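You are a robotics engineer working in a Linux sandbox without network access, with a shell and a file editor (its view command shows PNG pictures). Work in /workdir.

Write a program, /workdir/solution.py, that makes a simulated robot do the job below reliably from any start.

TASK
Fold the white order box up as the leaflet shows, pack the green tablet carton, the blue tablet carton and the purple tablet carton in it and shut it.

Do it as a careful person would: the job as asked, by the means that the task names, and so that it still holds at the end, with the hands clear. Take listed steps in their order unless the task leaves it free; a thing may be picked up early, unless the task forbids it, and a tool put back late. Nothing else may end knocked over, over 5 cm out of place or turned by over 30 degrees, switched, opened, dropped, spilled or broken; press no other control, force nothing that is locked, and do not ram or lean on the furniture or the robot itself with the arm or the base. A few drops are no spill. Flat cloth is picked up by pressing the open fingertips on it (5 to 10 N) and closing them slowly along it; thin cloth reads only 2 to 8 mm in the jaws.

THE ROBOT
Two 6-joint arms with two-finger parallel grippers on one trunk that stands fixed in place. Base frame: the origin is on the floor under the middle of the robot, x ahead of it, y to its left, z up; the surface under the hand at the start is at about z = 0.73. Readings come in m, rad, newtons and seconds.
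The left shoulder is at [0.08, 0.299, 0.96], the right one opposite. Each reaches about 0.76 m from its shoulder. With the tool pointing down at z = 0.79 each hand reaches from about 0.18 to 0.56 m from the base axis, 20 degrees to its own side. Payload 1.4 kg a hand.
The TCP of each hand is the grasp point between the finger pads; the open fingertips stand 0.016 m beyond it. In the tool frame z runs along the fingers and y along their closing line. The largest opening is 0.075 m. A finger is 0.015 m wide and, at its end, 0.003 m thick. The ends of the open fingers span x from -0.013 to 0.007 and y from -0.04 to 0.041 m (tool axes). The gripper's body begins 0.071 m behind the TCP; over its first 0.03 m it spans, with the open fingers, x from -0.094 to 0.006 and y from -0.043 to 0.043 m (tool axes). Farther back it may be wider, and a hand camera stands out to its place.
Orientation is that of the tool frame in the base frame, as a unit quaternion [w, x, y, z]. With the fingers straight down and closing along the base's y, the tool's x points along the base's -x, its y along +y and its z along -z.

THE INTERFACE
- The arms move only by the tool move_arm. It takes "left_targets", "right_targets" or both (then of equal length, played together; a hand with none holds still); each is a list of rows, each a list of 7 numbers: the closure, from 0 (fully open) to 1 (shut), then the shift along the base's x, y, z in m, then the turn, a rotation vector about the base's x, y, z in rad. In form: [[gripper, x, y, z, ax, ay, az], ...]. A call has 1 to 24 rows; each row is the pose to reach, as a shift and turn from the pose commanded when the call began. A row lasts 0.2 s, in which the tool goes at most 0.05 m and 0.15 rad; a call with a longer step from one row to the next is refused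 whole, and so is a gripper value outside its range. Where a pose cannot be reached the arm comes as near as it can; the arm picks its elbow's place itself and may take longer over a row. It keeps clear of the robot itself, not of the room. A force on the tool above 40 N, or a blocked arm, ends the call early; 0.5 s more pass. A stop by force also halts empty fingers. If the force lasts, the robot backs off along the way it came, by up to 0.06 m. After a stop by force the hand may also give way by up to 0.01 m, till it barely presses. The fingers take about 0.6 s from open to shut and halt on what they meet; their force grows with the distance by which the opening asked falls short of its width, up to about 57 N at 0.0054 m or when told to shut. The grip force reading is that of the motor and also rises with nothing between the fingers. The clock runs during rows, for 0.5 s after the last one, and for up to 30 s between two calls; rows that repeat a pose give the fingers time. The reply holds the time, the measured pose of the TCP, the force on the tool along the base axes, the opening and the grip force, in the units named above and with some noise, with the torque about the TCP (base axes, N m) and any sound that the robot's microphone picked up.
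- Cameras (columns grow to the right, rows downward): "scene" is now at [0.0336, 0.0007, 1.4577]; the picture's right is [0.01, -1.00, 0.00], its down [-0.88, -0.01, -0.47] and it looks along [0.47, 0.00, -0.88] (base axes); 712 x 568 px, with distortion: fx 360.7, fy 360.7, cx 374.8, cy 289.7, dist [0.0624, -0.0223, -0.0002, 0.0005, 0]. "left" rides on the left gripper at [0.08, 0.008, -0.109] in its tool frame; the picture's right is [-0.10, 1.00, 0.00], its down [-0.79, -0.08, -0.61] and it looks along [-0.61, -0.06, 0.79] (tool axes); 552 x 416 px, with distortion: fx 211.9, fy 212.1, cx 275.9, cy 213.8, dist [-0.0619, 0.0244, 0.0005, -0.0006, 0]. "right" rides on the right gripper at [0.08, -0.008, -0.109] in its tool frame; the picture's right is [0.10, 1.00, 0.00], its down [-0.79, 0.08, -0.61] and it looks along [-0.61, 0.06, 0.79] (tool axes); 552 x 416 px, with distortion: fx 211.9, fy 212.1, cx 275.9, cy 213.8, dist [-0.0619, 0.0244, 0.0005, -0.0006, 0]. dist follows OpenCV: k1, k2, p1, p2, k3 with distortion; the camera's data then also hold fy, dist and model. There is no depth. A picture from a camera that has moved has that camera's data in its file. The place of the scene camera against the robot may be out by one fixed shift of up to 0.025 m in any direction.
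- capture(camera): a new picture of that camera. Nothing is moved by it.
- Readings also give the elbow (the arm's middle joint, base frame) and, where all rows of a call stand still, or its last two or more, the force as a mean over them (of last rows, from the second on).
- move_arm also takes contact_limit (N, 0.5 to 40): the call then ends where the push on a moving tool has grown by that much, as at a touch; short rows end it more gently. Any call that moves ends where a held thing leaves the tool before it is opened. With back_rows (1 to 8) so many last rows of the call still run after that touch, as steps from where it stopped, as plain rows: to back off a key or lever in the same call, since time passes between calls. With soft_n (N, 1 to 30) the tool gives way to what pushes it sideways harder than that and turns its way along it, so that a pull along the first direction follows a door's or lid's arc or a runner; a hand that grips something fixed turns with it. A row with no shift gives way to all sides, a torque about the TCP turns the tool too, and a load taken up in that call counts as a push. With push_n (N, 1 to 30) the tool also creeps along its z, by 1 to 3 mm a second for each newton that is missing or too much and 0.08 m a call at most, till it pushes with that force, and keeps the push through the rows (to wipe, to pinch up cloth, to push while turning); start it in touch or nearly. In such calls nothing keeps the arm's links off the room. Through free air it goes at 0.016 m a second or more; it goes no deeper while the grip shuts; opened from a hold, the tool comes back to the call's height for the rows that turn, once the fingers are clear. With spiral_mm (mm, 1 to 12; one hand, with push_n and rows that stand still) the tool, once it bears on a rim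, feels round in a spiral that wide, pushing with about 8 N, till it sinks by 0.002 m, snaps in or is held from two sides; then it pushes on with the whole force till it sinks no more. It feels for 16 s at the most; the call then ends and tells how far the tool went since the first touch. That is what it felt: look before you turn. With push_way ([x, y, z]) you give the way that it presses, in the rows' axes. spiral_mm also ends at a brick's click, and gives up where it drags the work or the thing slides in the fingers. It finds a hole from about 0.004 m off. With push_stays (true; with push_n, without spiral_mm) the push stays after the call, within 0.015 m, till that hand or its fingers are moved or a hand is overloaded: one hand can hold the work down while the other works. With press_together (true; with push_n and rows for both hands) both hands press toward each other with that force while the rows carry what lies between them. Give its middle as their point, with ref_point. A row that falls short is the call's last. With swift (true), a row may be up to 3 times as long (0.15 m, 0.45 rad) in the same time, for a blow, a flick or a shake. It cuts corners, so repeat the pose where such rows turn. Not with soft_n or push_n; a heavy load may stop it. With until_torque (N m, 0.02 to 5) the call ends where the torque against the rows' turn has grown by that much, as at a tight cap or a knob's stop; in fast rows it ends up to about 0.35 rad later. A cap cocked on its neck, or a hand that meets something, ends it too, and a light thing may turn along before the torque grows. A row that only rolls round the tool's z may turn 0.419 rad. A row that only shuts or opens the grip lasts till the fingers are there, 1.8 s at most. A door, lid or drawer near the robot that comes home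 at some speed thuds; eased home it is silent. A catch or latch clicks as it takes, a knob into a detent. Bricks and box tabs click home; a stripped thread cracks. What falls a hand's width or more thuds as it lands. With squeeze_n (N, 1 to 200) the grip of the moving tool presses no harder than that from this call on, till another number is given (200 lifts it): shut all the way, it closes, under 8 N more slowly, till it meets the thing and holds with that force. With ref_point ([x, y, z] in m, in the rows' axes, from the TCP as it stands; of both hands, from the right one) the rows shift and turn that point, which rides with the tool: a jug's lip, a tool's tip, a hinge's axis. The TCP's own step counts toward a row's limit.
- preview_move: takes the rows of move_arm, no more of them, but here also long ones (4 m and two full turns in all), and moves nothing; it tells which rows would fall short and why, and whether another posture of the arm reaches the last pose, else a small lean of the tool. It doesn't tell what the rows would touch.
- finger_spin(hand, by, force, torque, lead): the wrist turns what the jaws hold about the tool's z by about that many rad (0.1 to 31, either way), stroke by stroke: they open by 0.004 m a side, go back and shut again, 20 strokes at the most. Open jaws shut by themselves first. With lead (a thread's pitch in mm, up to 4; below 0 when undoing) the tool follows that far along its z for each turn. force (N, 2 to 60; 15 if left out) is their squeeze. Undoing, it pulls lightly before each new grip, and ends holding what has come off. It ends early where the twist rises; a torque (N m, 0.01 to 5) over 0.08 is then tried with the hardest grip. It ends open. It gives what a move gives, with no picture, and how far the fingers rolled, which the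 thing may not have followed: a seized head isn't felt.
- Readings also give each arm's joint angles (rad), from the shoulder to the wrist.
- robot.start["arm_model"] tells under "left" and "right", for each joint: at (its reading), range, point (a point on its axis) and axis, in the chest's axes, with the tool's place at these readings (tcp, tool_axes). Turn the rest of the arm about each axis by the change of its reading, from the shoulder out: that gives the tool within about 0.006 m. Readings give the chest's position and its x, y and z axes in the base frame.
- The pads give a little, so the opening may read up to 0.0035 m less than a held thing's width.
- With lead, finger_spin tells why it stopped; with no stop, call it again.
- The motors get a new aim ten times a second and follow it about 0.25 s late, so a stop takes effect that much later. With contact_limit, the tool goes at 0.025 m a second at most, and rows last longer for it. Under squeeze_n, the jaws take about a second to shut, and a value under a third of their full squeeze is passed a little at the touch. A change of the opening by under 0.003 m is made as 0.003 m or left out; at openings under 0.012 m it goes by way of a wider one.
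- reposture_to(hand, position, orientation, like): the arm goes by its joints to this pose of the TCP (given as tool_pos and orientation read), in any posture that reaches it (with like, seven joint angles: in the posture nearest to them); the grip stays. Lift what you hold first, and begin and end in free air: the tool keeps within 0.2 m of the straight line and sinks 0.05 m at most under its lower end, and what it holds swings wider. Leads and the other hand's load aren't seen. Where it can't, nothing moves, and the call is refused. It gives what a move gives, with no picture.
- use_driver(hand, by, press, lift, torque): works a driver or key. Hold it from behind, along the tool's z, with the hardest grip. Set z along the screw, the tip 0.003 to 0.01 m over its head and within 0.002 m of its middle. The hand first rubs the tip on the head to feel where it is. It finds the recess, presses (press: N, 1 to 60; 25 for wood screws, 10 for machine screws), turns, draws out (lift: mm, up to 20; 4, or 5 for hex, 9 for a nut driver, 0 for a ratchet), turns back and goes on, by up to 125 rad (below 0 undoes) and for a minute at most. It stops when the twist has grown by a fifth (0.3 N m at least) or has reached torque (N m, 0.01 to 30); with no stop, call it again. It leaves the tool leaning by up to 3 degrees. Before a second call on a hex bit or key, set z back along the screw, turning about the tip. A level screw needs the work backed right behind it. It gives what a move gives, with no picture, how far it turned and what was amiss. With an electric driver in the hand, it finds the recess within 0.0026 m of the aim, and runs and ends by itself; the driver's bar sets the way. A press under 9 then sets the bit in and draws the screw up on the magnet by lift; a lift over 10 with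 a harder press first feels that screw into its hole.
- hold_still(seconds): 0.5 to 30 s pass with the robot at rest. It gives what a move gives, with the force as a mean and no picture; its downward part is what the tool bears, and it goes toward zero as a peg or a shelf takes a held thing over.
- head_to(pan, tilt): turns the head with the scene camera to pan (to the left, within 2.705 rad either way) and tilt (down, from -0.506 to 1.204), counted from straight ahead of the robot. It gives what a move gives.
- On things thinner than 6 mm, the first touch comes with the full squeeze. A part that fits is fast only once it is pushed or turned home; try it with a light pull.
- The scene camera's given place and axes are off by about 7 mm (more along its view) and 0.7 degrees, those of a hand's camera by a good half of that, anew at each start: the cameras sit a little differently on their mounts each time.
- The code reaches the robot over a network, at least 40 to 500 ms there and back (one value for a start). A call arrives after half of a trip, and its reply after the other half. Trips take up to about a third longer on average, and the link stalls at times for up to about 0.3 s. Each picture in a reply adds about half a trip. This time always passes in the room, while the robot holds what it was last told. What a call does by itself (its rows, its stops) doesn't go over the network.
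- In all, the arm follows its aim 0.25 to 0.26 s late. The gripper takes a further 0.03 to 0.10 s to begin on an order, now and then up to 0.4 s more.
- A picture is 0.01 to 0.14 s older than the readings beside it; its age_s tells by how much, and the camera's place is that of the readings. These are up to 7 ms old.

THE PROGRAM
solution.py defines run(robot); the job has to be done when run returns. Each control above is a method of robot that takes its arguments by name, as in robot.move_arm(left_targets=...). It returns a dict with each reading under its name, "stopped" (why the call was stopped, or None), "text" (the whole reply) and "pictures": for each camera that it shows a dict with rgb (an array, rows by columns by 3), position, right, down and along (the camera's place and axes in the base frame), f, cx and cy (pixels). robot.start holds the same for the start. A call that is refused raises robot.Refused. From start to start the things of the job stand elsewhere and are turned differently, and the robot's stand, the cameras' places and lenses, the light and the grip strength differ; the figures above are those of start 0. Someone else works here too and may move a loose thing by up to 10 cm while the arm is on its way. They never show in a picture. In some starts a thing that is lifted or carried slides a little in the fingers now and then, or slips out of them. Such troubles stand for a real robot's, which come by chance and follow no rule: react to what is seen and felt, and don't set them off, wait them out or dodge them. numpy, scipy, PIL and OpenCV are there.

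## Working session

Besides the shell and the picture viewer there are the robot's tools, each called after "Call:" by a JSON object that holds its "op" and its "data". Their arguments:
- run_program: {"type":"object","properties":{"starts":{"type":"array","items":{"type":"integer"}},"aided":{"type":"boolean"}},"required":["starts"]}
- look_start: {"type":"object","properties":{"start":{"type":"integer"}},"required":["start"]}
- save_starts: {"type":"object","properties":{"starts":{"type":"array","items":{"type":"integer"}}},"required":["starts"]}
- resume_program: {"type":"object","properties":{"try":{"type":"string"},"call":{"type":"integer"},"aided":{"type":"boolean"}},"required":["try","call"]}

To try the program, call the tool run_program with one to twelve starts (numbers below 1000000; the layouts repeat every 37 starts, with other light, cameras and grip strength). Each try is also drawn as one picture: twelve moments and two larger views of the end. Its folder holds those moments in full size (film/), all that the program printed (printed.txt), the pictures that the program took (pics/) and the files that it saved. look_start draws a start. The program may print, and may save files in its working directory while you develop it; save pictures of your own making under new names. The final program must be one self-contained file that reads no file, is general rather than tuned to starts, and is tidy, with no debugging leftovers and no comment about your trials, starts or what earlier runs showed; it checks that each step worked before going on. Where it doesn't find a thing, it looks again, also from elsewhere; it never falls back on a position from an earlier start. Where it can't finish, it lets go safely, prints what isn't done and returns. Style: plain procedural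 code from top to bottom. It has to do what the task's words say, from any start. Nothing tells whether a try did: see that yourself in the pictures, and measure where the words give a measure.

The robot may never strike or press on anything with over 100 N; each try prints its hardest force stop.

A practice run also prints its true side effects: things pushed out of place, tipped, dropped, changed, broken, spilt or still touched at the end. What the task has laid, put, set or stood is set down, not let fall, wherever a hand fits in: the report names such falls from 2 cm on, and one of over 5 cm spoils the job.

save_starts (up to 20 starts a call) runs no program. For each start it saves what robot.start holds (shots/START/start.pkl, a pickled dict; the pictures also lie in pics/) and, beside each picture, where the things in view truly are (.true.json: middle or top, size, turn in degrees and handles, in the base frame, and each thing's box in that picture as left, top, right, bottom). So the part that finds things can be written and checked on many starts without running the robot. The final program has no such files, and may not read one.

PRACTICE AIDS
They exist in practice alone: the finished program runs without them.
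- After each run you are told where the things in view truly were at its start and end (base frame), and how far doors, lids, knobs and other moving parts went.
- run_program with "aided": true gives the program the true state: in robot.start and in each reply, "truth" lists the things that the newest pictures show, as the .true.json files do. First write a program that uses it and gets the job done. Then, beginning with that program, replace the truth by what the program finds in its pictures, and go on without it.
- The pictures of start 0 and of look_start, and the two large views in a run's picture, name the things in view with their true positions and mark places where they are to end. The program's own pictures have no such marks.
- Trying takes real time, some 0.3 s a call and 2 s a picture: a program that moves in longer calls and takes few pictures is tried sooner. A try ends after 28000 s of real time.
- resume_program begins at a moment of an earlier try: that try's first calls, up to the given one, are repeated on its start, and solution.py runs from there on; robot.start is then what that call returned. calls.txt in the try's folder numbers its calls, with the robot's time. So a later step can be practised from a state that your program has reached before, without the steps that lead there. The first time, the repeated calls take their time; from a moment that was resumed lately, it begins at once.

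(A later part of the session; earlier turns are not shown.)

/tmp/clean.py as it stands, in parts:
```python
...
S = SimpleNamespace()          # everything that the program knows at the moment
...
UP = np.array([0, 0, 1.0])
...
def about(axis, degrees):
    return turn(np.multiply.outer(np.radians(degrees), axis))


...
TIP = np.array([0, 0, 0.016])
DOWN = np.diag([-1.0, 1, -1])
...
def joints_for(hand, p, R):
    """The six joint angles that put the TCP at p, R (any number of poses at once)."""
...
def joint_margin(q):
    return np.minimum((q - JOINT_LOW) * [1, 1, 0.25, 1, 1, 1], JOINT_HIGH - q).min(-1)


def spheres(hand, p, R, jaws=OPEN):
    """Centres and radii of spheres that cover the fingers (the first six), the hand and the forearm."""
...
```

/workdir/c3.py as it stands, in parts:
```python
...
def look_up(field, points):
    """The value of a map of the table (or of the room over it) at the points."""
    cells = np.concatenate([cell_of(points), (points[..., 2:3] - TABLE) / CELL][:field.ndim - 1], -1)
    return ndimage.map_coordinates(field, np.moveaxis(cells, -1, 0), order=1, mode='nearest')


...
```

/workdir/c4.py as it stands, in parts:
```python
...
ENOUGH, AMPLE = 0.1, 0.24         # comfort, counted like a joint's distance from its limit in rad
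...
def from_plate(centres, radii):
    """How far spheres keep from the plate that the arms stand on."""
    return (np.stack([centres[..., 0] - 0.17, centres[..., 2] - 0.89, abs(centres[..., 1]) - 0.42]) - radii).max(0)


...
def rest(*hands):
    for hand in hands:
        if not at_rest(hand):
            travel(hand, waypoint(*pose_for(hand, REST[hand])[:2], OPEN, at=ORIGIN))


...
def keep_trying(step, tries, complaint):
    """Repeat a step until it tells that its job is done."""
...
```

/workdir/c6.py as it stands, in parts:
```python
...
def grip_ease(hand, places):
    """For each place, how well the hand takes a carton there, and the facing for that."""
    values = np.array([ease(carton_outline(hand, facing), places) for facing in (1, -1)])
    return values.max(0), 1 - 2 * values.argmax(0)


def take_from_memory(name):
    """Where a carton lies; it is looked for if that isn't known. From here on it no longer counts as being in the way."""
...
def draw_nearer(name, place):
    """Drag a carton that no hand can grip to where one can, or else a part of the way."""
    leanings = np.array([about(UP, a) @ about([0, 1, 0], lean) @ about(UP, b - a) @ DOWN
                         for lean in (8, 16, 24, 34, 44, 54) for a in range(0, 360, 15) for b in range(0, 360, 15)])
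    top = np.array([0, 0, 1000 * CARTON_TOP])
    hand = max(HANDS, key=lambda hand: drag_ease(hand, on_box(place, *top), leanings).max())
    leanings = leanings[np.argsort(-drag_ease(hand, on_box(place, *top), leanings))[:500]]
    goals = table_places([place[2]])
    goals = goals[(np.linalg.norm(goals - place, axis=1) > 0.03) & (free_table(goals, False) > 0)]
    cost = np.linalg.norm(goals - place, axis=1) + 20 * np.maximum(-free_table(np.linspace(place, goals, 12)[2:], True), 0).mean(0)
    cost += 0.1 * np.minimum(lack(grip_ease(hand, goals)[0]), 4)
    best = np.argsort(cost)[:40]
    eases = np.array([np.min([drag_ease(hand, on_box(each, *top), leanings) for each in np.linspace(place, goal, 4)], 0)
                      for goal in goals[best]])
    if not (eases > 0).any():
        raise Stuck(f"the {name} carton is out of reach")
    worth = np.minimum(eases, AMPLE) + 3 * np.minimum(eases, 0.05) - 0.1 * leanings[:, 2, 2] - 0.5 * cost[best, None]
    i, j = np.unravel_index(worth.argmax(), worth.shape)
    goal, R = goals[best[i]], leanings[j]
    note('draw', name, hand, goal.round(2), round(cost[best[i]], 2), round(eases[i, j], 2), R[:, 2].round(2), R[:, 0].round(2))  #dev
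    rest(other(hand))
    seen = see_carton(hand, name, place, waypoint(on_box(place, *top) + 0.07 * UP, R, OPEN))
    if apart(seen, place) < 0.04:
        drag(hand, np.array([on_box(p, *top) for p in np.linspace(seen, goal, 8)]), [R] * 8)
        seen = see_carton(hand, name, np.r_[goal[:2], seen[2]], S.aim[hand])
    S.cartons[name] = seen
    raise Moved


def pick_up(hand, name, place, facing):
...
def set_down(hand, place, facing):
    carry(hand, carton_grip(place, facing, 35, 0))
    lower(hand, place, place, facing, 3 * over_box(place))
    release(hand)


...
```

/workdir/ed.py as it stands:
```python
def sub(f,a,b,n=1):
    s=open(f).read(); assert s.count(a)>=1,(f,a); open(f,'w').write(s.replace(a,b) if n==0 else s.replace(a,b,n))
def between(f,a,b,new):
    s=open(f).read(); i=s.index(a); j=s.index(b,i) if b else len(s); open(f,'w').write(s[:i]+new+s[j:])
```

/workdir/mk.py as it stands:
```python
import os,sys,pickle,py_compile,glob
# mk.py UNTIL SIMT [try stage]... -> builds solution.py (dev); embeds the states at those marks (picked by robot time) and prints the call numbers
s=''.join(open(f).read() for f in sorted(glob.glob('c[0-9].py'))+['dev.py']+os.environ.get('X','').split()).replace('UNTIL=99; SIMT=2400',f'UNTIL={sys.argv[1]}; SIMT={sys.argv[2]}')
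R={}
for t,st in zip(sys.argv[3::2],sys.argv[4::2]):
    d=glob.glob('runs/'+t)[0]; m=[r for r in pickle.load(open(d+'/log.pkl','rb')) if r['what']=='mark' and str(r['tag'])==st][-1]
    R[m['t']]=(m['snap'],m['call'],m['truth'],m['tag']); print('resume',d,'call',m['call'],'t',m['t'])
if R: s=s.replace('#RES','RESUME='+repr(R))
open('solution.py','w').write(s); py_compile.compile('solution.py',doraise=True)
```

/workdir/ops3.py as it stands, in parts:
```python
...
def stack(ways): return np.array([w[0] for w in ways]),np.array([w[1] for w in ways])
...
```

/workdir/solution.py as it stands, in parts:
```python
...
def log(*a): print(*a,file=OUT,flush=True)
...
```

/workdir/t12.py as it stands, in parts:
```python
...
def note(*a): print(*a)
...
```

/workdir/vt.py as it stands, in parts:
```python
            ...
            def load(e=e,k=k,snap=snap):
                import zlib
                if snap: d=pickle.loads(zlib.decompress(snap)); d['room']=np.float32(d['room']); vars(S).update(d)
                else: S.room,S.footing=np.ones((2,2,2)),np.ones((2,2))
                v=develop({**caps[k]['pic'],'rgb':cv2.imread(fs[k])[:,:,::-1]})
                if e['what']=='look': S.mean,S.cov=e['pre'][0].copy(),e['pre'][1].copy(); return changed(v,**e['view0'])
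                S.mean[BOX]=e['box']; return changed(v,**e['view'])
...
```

```bash
cd /workdir && cat > t13.py <<'E'
from t12 import *
leanings = np.array([about(UP, a) @ about([0, 1, 0], lean) @ about(UP, b - a) @ DOWN for lean in (8,16,24,34,44,54) for a in range(0, 360, 15) for b in range(0, 360, 15)])
def parts(hand,pt,R,jaws):
    p=pt-R@TIP; q=joints_for(hand,p,R); c,r=spheres(hand,p,R,jaws)
    return np.stack([joint_margin(q),from_plate(c,r).min(-1),(look_up(S.room,c)-r).min(-1),(look_up(S.room,c)-r).argmin(-1),from_plate(c,r).argmin(-1)],-1)
for jaws in (60,0):
  for goal in ((.19,-.45),(.21,-.46),(.25,-.47)):
    P=np.array([parts('right',np.r_[p,.747+h],leanings,jaws) for p in np.linspace((.114,-.462),goal,4) for h in (0,.06)])
    v=np.min([(P[...,0]-.05)/5,P[...,1],P[...,2]],0); i=v.min(0).argmax(); print(jaws,goal,v.min(0).max().round(3),leanings[i][:,2].round(2),leanings[i][:,0].round(2),P[v[:,i].argmin(),i].round(3),v[:,i].argmin())
E
python3 t13.py | tail -6
```

```text
60 (0.19, -0.45) -0.014 [-0.27 -0.07 -0.96] [ 0.67  0.7  -0.24] [ 0.481 -0.006 -0.014  4.     9.   ] 4
60 (0.21, -0.46) -0.013 [-0.35 -0.2  -0.91] [ 0.63  0.67 -0.39] [ 0.406 -0.013 -0.013  4.     9.   ] 2
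60 (0.25, -0.47) -0.012 [-0.1  -0.1  -0.99] [ 0.86  0.49 -0.13] [ 0.384 -0.003 -0.012  6.     5.   ] 4
0 (0.19, -0.45) -0.008 [-0.1   0.1  -0.99] [ 0.96  0.26 -0.07] [ 0.217 -0.006 -0.008  8.     9.   ] 6
0 (0.21, -0.46) -0.007 [-0.27 -0.07 -0.96] [ 0.83  0.49 -0.27] [ 0.23   0.01  -0.007  6.     9.   ] 6
0 (0.25, -0.47) -0.012 [-0.1  -0.1  -0.99] [ 0.86  0.49 -0.13] [ 0.384 -0.003 -0.012  6.     9.   ] 4
```

```bash
cd /workdir && python3 - <<'E'
from ed import *
sub('c6.py',"    if not (eases > 0).any():\n","    if not (eases > -0.05).any():                  # the map overstates what stands about, so it may be grazed\n")
E
python3 t12.py | grep -v KeyE; cat > xb.py <<'E'
def stages():
    def extra():
        def step():
            place = take_from_memory('purple')
            value, facing = grip_ease('right', place)
            note('purple at', place.round(3), value)
            if value[0] < ENOUGH - 0.02: draw_nearer('purple', place)
            pick_up('right', 'purple', place, facing[0]); set_down('right', place, facing[0]); rest('right'); return True
        keep_trying(step, 6, 'no')
    return [lambda: keep_trying(get_bearings,3,'bearings'), extra]
E
X=xb.py python3 mk.py 8 400
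```

```text
[ 0.09 -0.42  1.1 ] [  0.1139  -0.4616 -35.    ]
draw purple right [  0.25  -0.46 -35.  ] 0.6 -0.01 [-0.1  -0.1  -0.99] [ 0.86  0.49 -0.13]
draw purple right [  0.37  -0.6  -35.  ] 0.72 0.0 [-0.12  0.07 -0.99] [-0.86 -0.5   0.07]
draw purple right [  0.34  -0.6  -35.  ] 0.66 -0.0 [-0.12  0.07 -0.99] [-0.96 -0.26  0.1 ]
draw purple right [  0.31  -0.58 -35.  ] 0.28 0.08 [-0.07  0.12 -0.99] [-1.   -0.    0.07]
draw purple right [  0.31  -0.6  -20.  ] 0.29 0.07 [-0.19  0.19 -0.96] [-0.95 -0.27  0.14]
draw purple right [  0.34  -0.6  -60.  ] 0.32 0.05 [-0.19  0.19 -0.96] [-0.95 -0.27  0.14]
draw purple right [  0.3   -0.54 -35.  ] 0.35 0.03 [-0.35  0.2  -0.91] [-0.89  0.22  0.39]
```

Call:
{"op": "run_program", "data": {"starts": [8,82], "aided": true}}

```text
start 8: the program ran to its end; ended at 155 s after 82 calls; force stops 0; side effects: none; picture: runs/077_start8/film.png
truly, at the start (base frame, m): white order box middle [0.263, -0.102, 0.731], turned -150.0 degrees; green tablet carton middle [0.366, 0.074, 0.738], turned -82.0 degrees; white order box inside top [0.263, -0.103, 0.733], turned -150.0 degrees; blue tablet carton middle [0.518, -0.12, 0.738], turned -55.0 degrees; white order box left front ear middle [0.316, 0.02, 0.731], turned to -0.0 degrees (shut 90.0, open 0.0); white order box wall top middle [0.213, -0.014, 0.731], turned to -0.0 degrees (shut 90.0, open 0.0); white order box front wall middle [0.224, -0.034, 0.731], turned to -0.0 degrees (shut 90.0, open 0.0); white order box inner wall middle [0.201, 0.007, 0.731], turned to -0.0 degrees (shut 90.0, open 0.0); white order box left side middle [0.356, -0.049, 0.731], turned to 0.0 degrees (shut 90.0, open 0.0); white order box left back ear middle [0.393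, -0.115, 0.731], turned to 0.0 degrees (shut 90.0, open 0.0); white order box back wall middle [0.301, -0.169, 0.731], turned to -0.0 degrees (shut 90.0, open 0.0); white order box right side middle [0.169, -0.155, 0.731], turned to 0.0 degrees (shut 90.0, open 0.0); white order box lid flap middle [0.37, -0.29, 0.731], turned to 0.0 degrees (shut 90.0, open 0.0); leaflet middle [0.557, -0.411, 0.863], turned -147.0 degrees; white order box right lid wing middle [0.253, -0.281, 0.731], turned to 0.0 degrees (shut 90.0, open 0.0); white order box lid middle [0.336, -0.231, 0.731], turned to -0.0 degrees (shut 90.0, open 0.0)
truly, at the end (base frame, m): white order box middle [0.263, -0.102, 0.731], turned -150.0 degrees; green tablet carton middle [0.366, 0.074, 0.738], turned -82.0 degrees; white order box inside top [0.263, -0.103, 0.733], turned -150.0 degrees; blue tablet carton middle [0.518, -0.12, 0.738], turned -55.0 degrees; purple tablet carton middle [0.051, -0.454, 0.738], turned -29.0 degrees; grooved post middle [-0.022, -0.507, 0.794], turned -135.0 degrees; grooved post middle [-0.062, -0.547, 0.794], turned -135.0 degrees; battery middle [0.021, -0.619, 0.755], turned -135.0 degrees; lamp bar middle [0.096, -0.648, 0.738], turned -135.0 degrees; grooved post middle [-0.101, -0.586, 0.794], turned -135.0 degrees; battery middle [-0.023, -0.663, 0.755], turned -135.0 degrees; peg board middle [-0.062, -0.547, 0.744], turned -135.0 degrees; white order box right lid wing middle [0.253, -0.281, 0.731], turned to 0.0 degrees (shut 90.0, open 0.0); black panel middle [-0.052, -0.81, 0.791], turned -135.0 degrees; white order box right back ear middle [0.208, -0.221, 0.731], turned to 0.0 degrees (shut 90.0, open 0.0); white order box lid flap middle [0.37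, -0.29, 0.731], turned to 0.0 degrees (shut 90.0, open 0.0)
truly, parts that move: white order box left front ear turns from 90 (shut) to 0 (open) degrees: -0 at the start, -0 to -0 on the way, -0 at the end; white order box wall top turns from 90 (shut) to 0 (open) degrees: -0 at the start, -0 to -0 on the way, -0 at the end; white order box front wall turns from 90 (shut) to 0 (open) degrees: -0 at the start, -0 to -0 on the way, -0 at the end; white order box inner wall turns from 90 (shut) to 0 (open) degrees: -0 at the start, -0 to -0 on the way, -0 at the end; white order box left side turns from 90 (shut) to 0 (open) degrees: 0 at the start, 0 to 0 on the way, 0 at the end; white order box left back ear turns from 90 (shut) to 0 (open) degrees: 0 at the start, 0 to 0 on the way, 0 at the end; white order box back wall turns from 90 (shut) to 0 (open) degrees: -0 at the start, -0 to -0 on the way, -0 at the end; white order box right side turns from 90 (shut) to 0 (open) degrees: 0 at the start, 0 to 0 on the way, 0 at the end

start 82: the program ran to its end; ended at 240 s after 130 calls; force stops 0; side effects: none; picture: runs/077_start82/film.png
truly, at the start (base frame, m): white order box middle [0.263, -0.102, 0.731], turned -150.0 degrees; green tablet carton middle [0.366, 0.074, 0.738], turned -82.0 degrees; white order box inside top [0.263, -0.103, 0.733], turned -150.0 degrees; blue tablet carton middle [0.518, -0.12, 0.738], turned -55.0 degrees; white order box right lid wing middle [0.254, -0.281, 0.731], turned to 0.0 degrees (shut 90.0, open 0.0); white order box front wall middle [0.224, -0.034, 0.731], turned to -0.0 degrees (shut 90.0, open 0.0); white order box wall top middle [0.213, -0.014, 0.731], turned to -0.0 degrees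 (shut 90.0, open 0.0); white order box left front ear middle [0.316, 0.02, 0.731], turned to -0.0 degrees (shut 90.0, open 0.0); white order box inner wall middle [0.201, 0.007, 0.731], turned to -0.0 degrees (shut 90.0, open 0.0); white order box left side middle [0.356, -0.049, 0.731], turned to 0.0 degrees (shut 90.0, open 0.0); white order box right back ear middle [0.208, -0.221, 0.731], turned to 0.0 degrees (shut 90.0, open 0.0); white order box lid flap middle [0.37, -0.29, 0.731], turned to 0.0 degrees (shut 90.0, open 0.0); white order box lid middle [0.336, -0.231, 0.731], turned to -0.0 degrees (shut 90.0, open 0.0); white order box back wall middle [0.301, -0.169, 0.731], turned to -0.0 degrees (shut 90.0, open 0.0); white order box left back ear middle [0.393, -0.115, 0.731], turned to 0.0 degrees (shut 90.0, open 0.0); white order box right side middle [0.169, -0.155, 0.731], turned to 0.0 degrees (shut 90.0, open 0.0)
truly, at the end (base frame, m): white order box middle [0.263, -0.102, 0.731], turned -150.0 degrees; green tablet carton middle [0.366, 0.074, 0.738], turned -82.0 degrees; white order box inside top [0.263, -0.103, 0.733], turned -150.0 degrees; blue tablet carton middle [0.518, -0.12, 0.738], turned -55.0 degrees; purple tablet carton middle [0.098, -0.489, 0.738], turned -33.0 degrees; grooved post middle [-0.022, -0.507, 0.794], turned -135.0 degrees; grooved post middle [-0.062, -0.547, 0.794], turned -135.0 degrees; battery middle [0.021, -0.619, 0.755], turned -135.0 degrees; lamp bar middle [0.096, -0.648, 0.738], turned -135.0 degrees; peg board middle [-0.062, -0.547, 0.744], turned -135.0 degrees; grooved post middle [-0.101, -0.586, 0.794], turned -135.0 degrees; battery middle [-0.023, -0.663, 0.755], turned -135.0 degrees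; white order box right lid wing middle [0.254, -0.281, 0.731], turned to 0.0 degrees (shut 90.0, open 0.0); white order box right back ear middle [0.208, -0.221, 0.731], turned to 0.0 degrees (shut 90.0, open 0.0); white order box lid flap middle [0.37, -0.29, 0.731], turned to 0.0 degrees (shut 90.0, open 0.0); white order box right side middle [0.169, -0.155, 0.731], turned to 0.0 degrees (shut 90.0, open 0.0)
truly, parts that move: white order box right lid wing turns from 90 (shut) to 0 (open) degrees: 0 at the start, 0 to 0 on the way, 0 at the end; white order box front wall turns from 90 (shut) to 0 (open) degrees: -0 at the start, -0 to -0 on the way, -0 at the end; white order box wall top turns from 90 (shut) to 0 (open) degrees: -0 at the start, -0 to -0 on the way, -0 at the end; white order box left front ear turns from 90 (shut) to 0 (open) degrees: -0 at the start, -0 to -0 on the way, -0 at the end; white order box inner wall turns from 90 (shut) to 0 (open) degrees: -0 at the start, -0 to -0 on the way, -0 at the end; white order box left side turns from 90 (shut) to 0 (open) degrees: 0 at the start, 0 to 0 on the way, 0 at the end; white order box right back ear turns from 90 (shut) to 0 (open) degrees: 0 at the start, 0 to 0 on the way, 0 at the end; white order box lid flap turns from 90 (shut) to 0 (open) degrees: 0 at the start, 0 to 0 on the way, 0 at the end
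```

```bash
cd /workdir && for s in 8 82; do tail -n +6 runs/077_start$s/log.txt | cut -c1-260 | head -16; done; python3 - <<'E'
import pickle,numpy as np
L=pickle.load(open('runs/077_start8/log.pkl','rb'))
for e in L:
    if e['what']=='move_arm' and 28<e['call']<60: print(e['call'],len(e['args'].get('right_targets',[])),np.round(e['right_tool_pos'],3),np.round(e['right_contact_force']),np.round(e['right_joint angles'],2),[l[:230] for l in e['text'].split('\n') if 'reach' in l][:1])
E
```

```text
      purple at [  0.113  -0.462 -35.   ] [-0.1555]
      draw purple right [  0.25  -0.46 -35.  ] 0.6 -0.01 [-0.1  -0.1  -0.99] [ 0.86  0.49 -0.13]
   !! 34 travel  ["right hand out of reach, approached as far as the arm can: row 14 (row 14: the arm would meet the robot's body; short by 0.018 m and 0.0 rad)"]
      purple at [  0.114  -0.462 -35.   ] [-0.1552]
      draw purple right [  0.24  -0.45 -35.  ] 0.56 -0.02 [-0.14  0.   -0.99] [ 0.86  0.5  -0.12]
   !! 53 travel  ["right hand out of reach, approached as far as the arm can: row 14 (row 14: the arm would meet the robot's body; short by 0.015 m and 0.0 rad)"]
      carton purple q0.78 [17. 21. -1.  0.]
Error take_from_memory:1789 < step:2129 < keep_trying:1208 < extra:2134 < run:2123 Stuck("the purple carton can't be seen")
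END 154.7 
      purple at [  0.115  -0.465 -33.   ] [-0.1252]
      draw purple right [  0.25  -0.46 -33.  ] 0.58 -0.01 [-0.1  -0.1  -0.99] [ 0.86  0.49 -0.13]
   !! 34 travel  ["right hand out of reach, approached as far as the arm can: row 14 (row 14: the arm would meet the robot's body; short by 0.014 m and 0.0 rad)"]
      purple at [  0.115  -0.465 -33.   ] [-0.1255]
      draw purple right [  0.25  -0.46 -33.  ] 0.58 -0.01 [-0.1  -0.1  -0.99] [ 0.86  0.49 -0.13]
   !! 53 travel  ["right hand out of reach, approached as far as the arm can: row 14 (row 14: the arm would meet the robot's body; short by 0.018 m and 0.0 rad)"]
      purple at [  0.114  -0.466 -33.   ] [-0.1218]
      draw purple right [  0.25  -0.46 -33.  ] 0.58 -0.01 [-0.1  -0.1  -0.99] [ 0.86  0.49 -0.13]
   !! 72 travel  ["right hand out of reach, approached as far as the arm can: row 14 (row 14: the arm would meet the robot's body; short by 0.017 m and 0.0 rad)"]
      purple at [  0.114  -0.465 -33.   ] [-0.1266]
      draw purple right [  0.25  -0.46 -33.  ] 0.58 -0.01 [-0.1  -0.1  -0.99] [ 0.86  0.49 -0.13]
   !! 90 travel  ["right hand out of reach, approached as far as the arm can: row 14 (row 14: the arm would meet the robot's body; short by 0.016 m and 0.0 rad)"]
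      purple at [  0.114  -0.465 -33.   ] [-0.1243]
      draw purple right [  0.25  -0.46 -33.  ] 0.58 -0.01 [-0.1  -0.1  -0.99] [ 0.86  0.49 -0.13]
   !! 109 travel  ["right hand out of reach, approached as far as the arm can: row 14 (row 14: the arm would meet the robot's body; short by 0.017 m and 0.0 rad)"]
      purple at [  0.114  -0.465 -33.   ] [-0.1259]
30 0 [ 0.129 -0.504  0.996] [-0. -0. -1.] [-1.26 -0.06  0.    1.82  1.37  1.56  0.02] []
31 1 [ 0.129 -0.505  0.996] [ 0.  2. -1.] [-1.26 -0.05  0.    1.81  1.37  1.56  0.01] []
34 15 [ 0.113 -0.453  0.879] [ 0. -1.  1.] [-1.38 -0.31  0.    2.48  0.98  1.68  1.26] ["right hand out of reach, approached as far as the arm can: row 14 (row 14: the arm would meet the robot's body; short by 0.018 m and 0.0 rad)"]
35 4 [ 0.113 -0.456  0.879] [-0.  0.  1.] [-1.38 -0.31  0.    2.48  0.97  1.68  1.26] ["right hand out of reach, approached as far as the arm can: row 1 (row 1: the arm would meet the robot's body; short by 0.004 m and 0.017 rad)"]
36 4 [ 0.117 -0.459  0.926] [-0.  0. -1.] [-1.36 -0.36  0.    2.32  1.17  1.69  1.3 ] []
37 13 [ 0.128 -0.51   0.989] [-1.  1. -1.] [-1.26 -0.04  0.    1.83  1.34  1.58  0.02] []
40 0 [ 0.128 -0.51   0.989] [-1.  1. -1.] [-1.26 -0.04  0.    1.83  1.34  1.58  0.02] []
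43 0 [ 0.128 -0.51   0.989] [-0.  1. -1.] [-1.26 -0.04  0.    1.83  1.34  1.58  0.02] []
46 0 [ 0.128 -0.51   0.99 ] [-0.  1. -0.] [-1.26 -0.04  0.    1.83  1.34  1.58  0.02] []
49 0 [ 0.128 -0.51   0.99 ] [-0.  0. -1.] [-1.26 -0.04  0.    1.83  1.34  1.57  0.02] []
50 1 [ 0.129 -0.508  0.991] [-1.  1. -1.] [-1.26 -0.04  0.    1.82  1.35  1.57  0.02] []
53 15 [ 0.116 -0.456  0.874] [0. 0. 1.] [-1.35 -0.16  0.    2.4   1.03  1.7   1.31] ["right hand out of reach, approached as far as the arm can: row 14 (row 14: the arm would meet the robot's body; short by 0.015 m and 0.0 rad)"]
56 5 [ 0.116 -0.459  0.873] [1. 0. 0.] [-1.35 -0.16  0.    2.4   1.02  1.71  1.31] ["right hand out of reach, approached as far as the arm can: row 1 (row 1: the arm would meet the robot's body; short by 0.023 m and 0.035 rad)"]
57 15 [ 0.117 -0.462  0.788] [0. 0. 1.] [-1.36  0.12  0.    2.57  0.58  1.7   1.29] ["right hand out of reach, approached as far as the arm can: row 13 (row 13: the arm would meet the robot's body; short by 0.007 m and 0.0 rad)"]
58 19 [ 0.117 -0.461  0.787] [ 0. -0.  1.] [-1.35  0.12  0.    2.58  0.57  1.7   1.29] ["right hand out of reach, approached as far as the arm can: row 1 (row 1: the arm would meet the robot's body; short by 0.012 m and 0.017 rad)"]
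59 4 [ 0.128 -0.471  0.84 ] [-1.  0. -1.] [-1.33 -0.05  0.    2.45  0.83  1.67  1.31] []
```

```bash
cd /workdir && ls && wc -l c*.py dev.py
```

```text
__pycache__
an.py
an1.py
an2.py
c1.py
c2.py
c3.py
c4.py
c5.py
c6.py
dev.py
e.py
ed.py
fe.py
fin.py
geo.py
l2.sh
lg.sh
lib2.py
m1.py
m2.py
m3.py
m4.py
m5.py
m_x.py
mk.py
mock.py
mp.py
old
ops3.py
pics
rg.py
runs
shots
sm.sh
solution.py
start0
t1.py
t10.py
t11.py
t12.py
t13.py
t2.py
t3.py
t4.py
t5.py
t6.py
t7.py
t8.py
t9.py
tc.py
tk.py
tl.py
tl2.py
top.py
ts.py
tw.py
vis.py
vt.py
x1.py
x2.py
xa.py
xb.py
   278 c1.py
   384 c2.py
   158 c3.py
   410 c4.py
   525 c5.py
   304 c6.py
    66 dev.py
  2125 total
```

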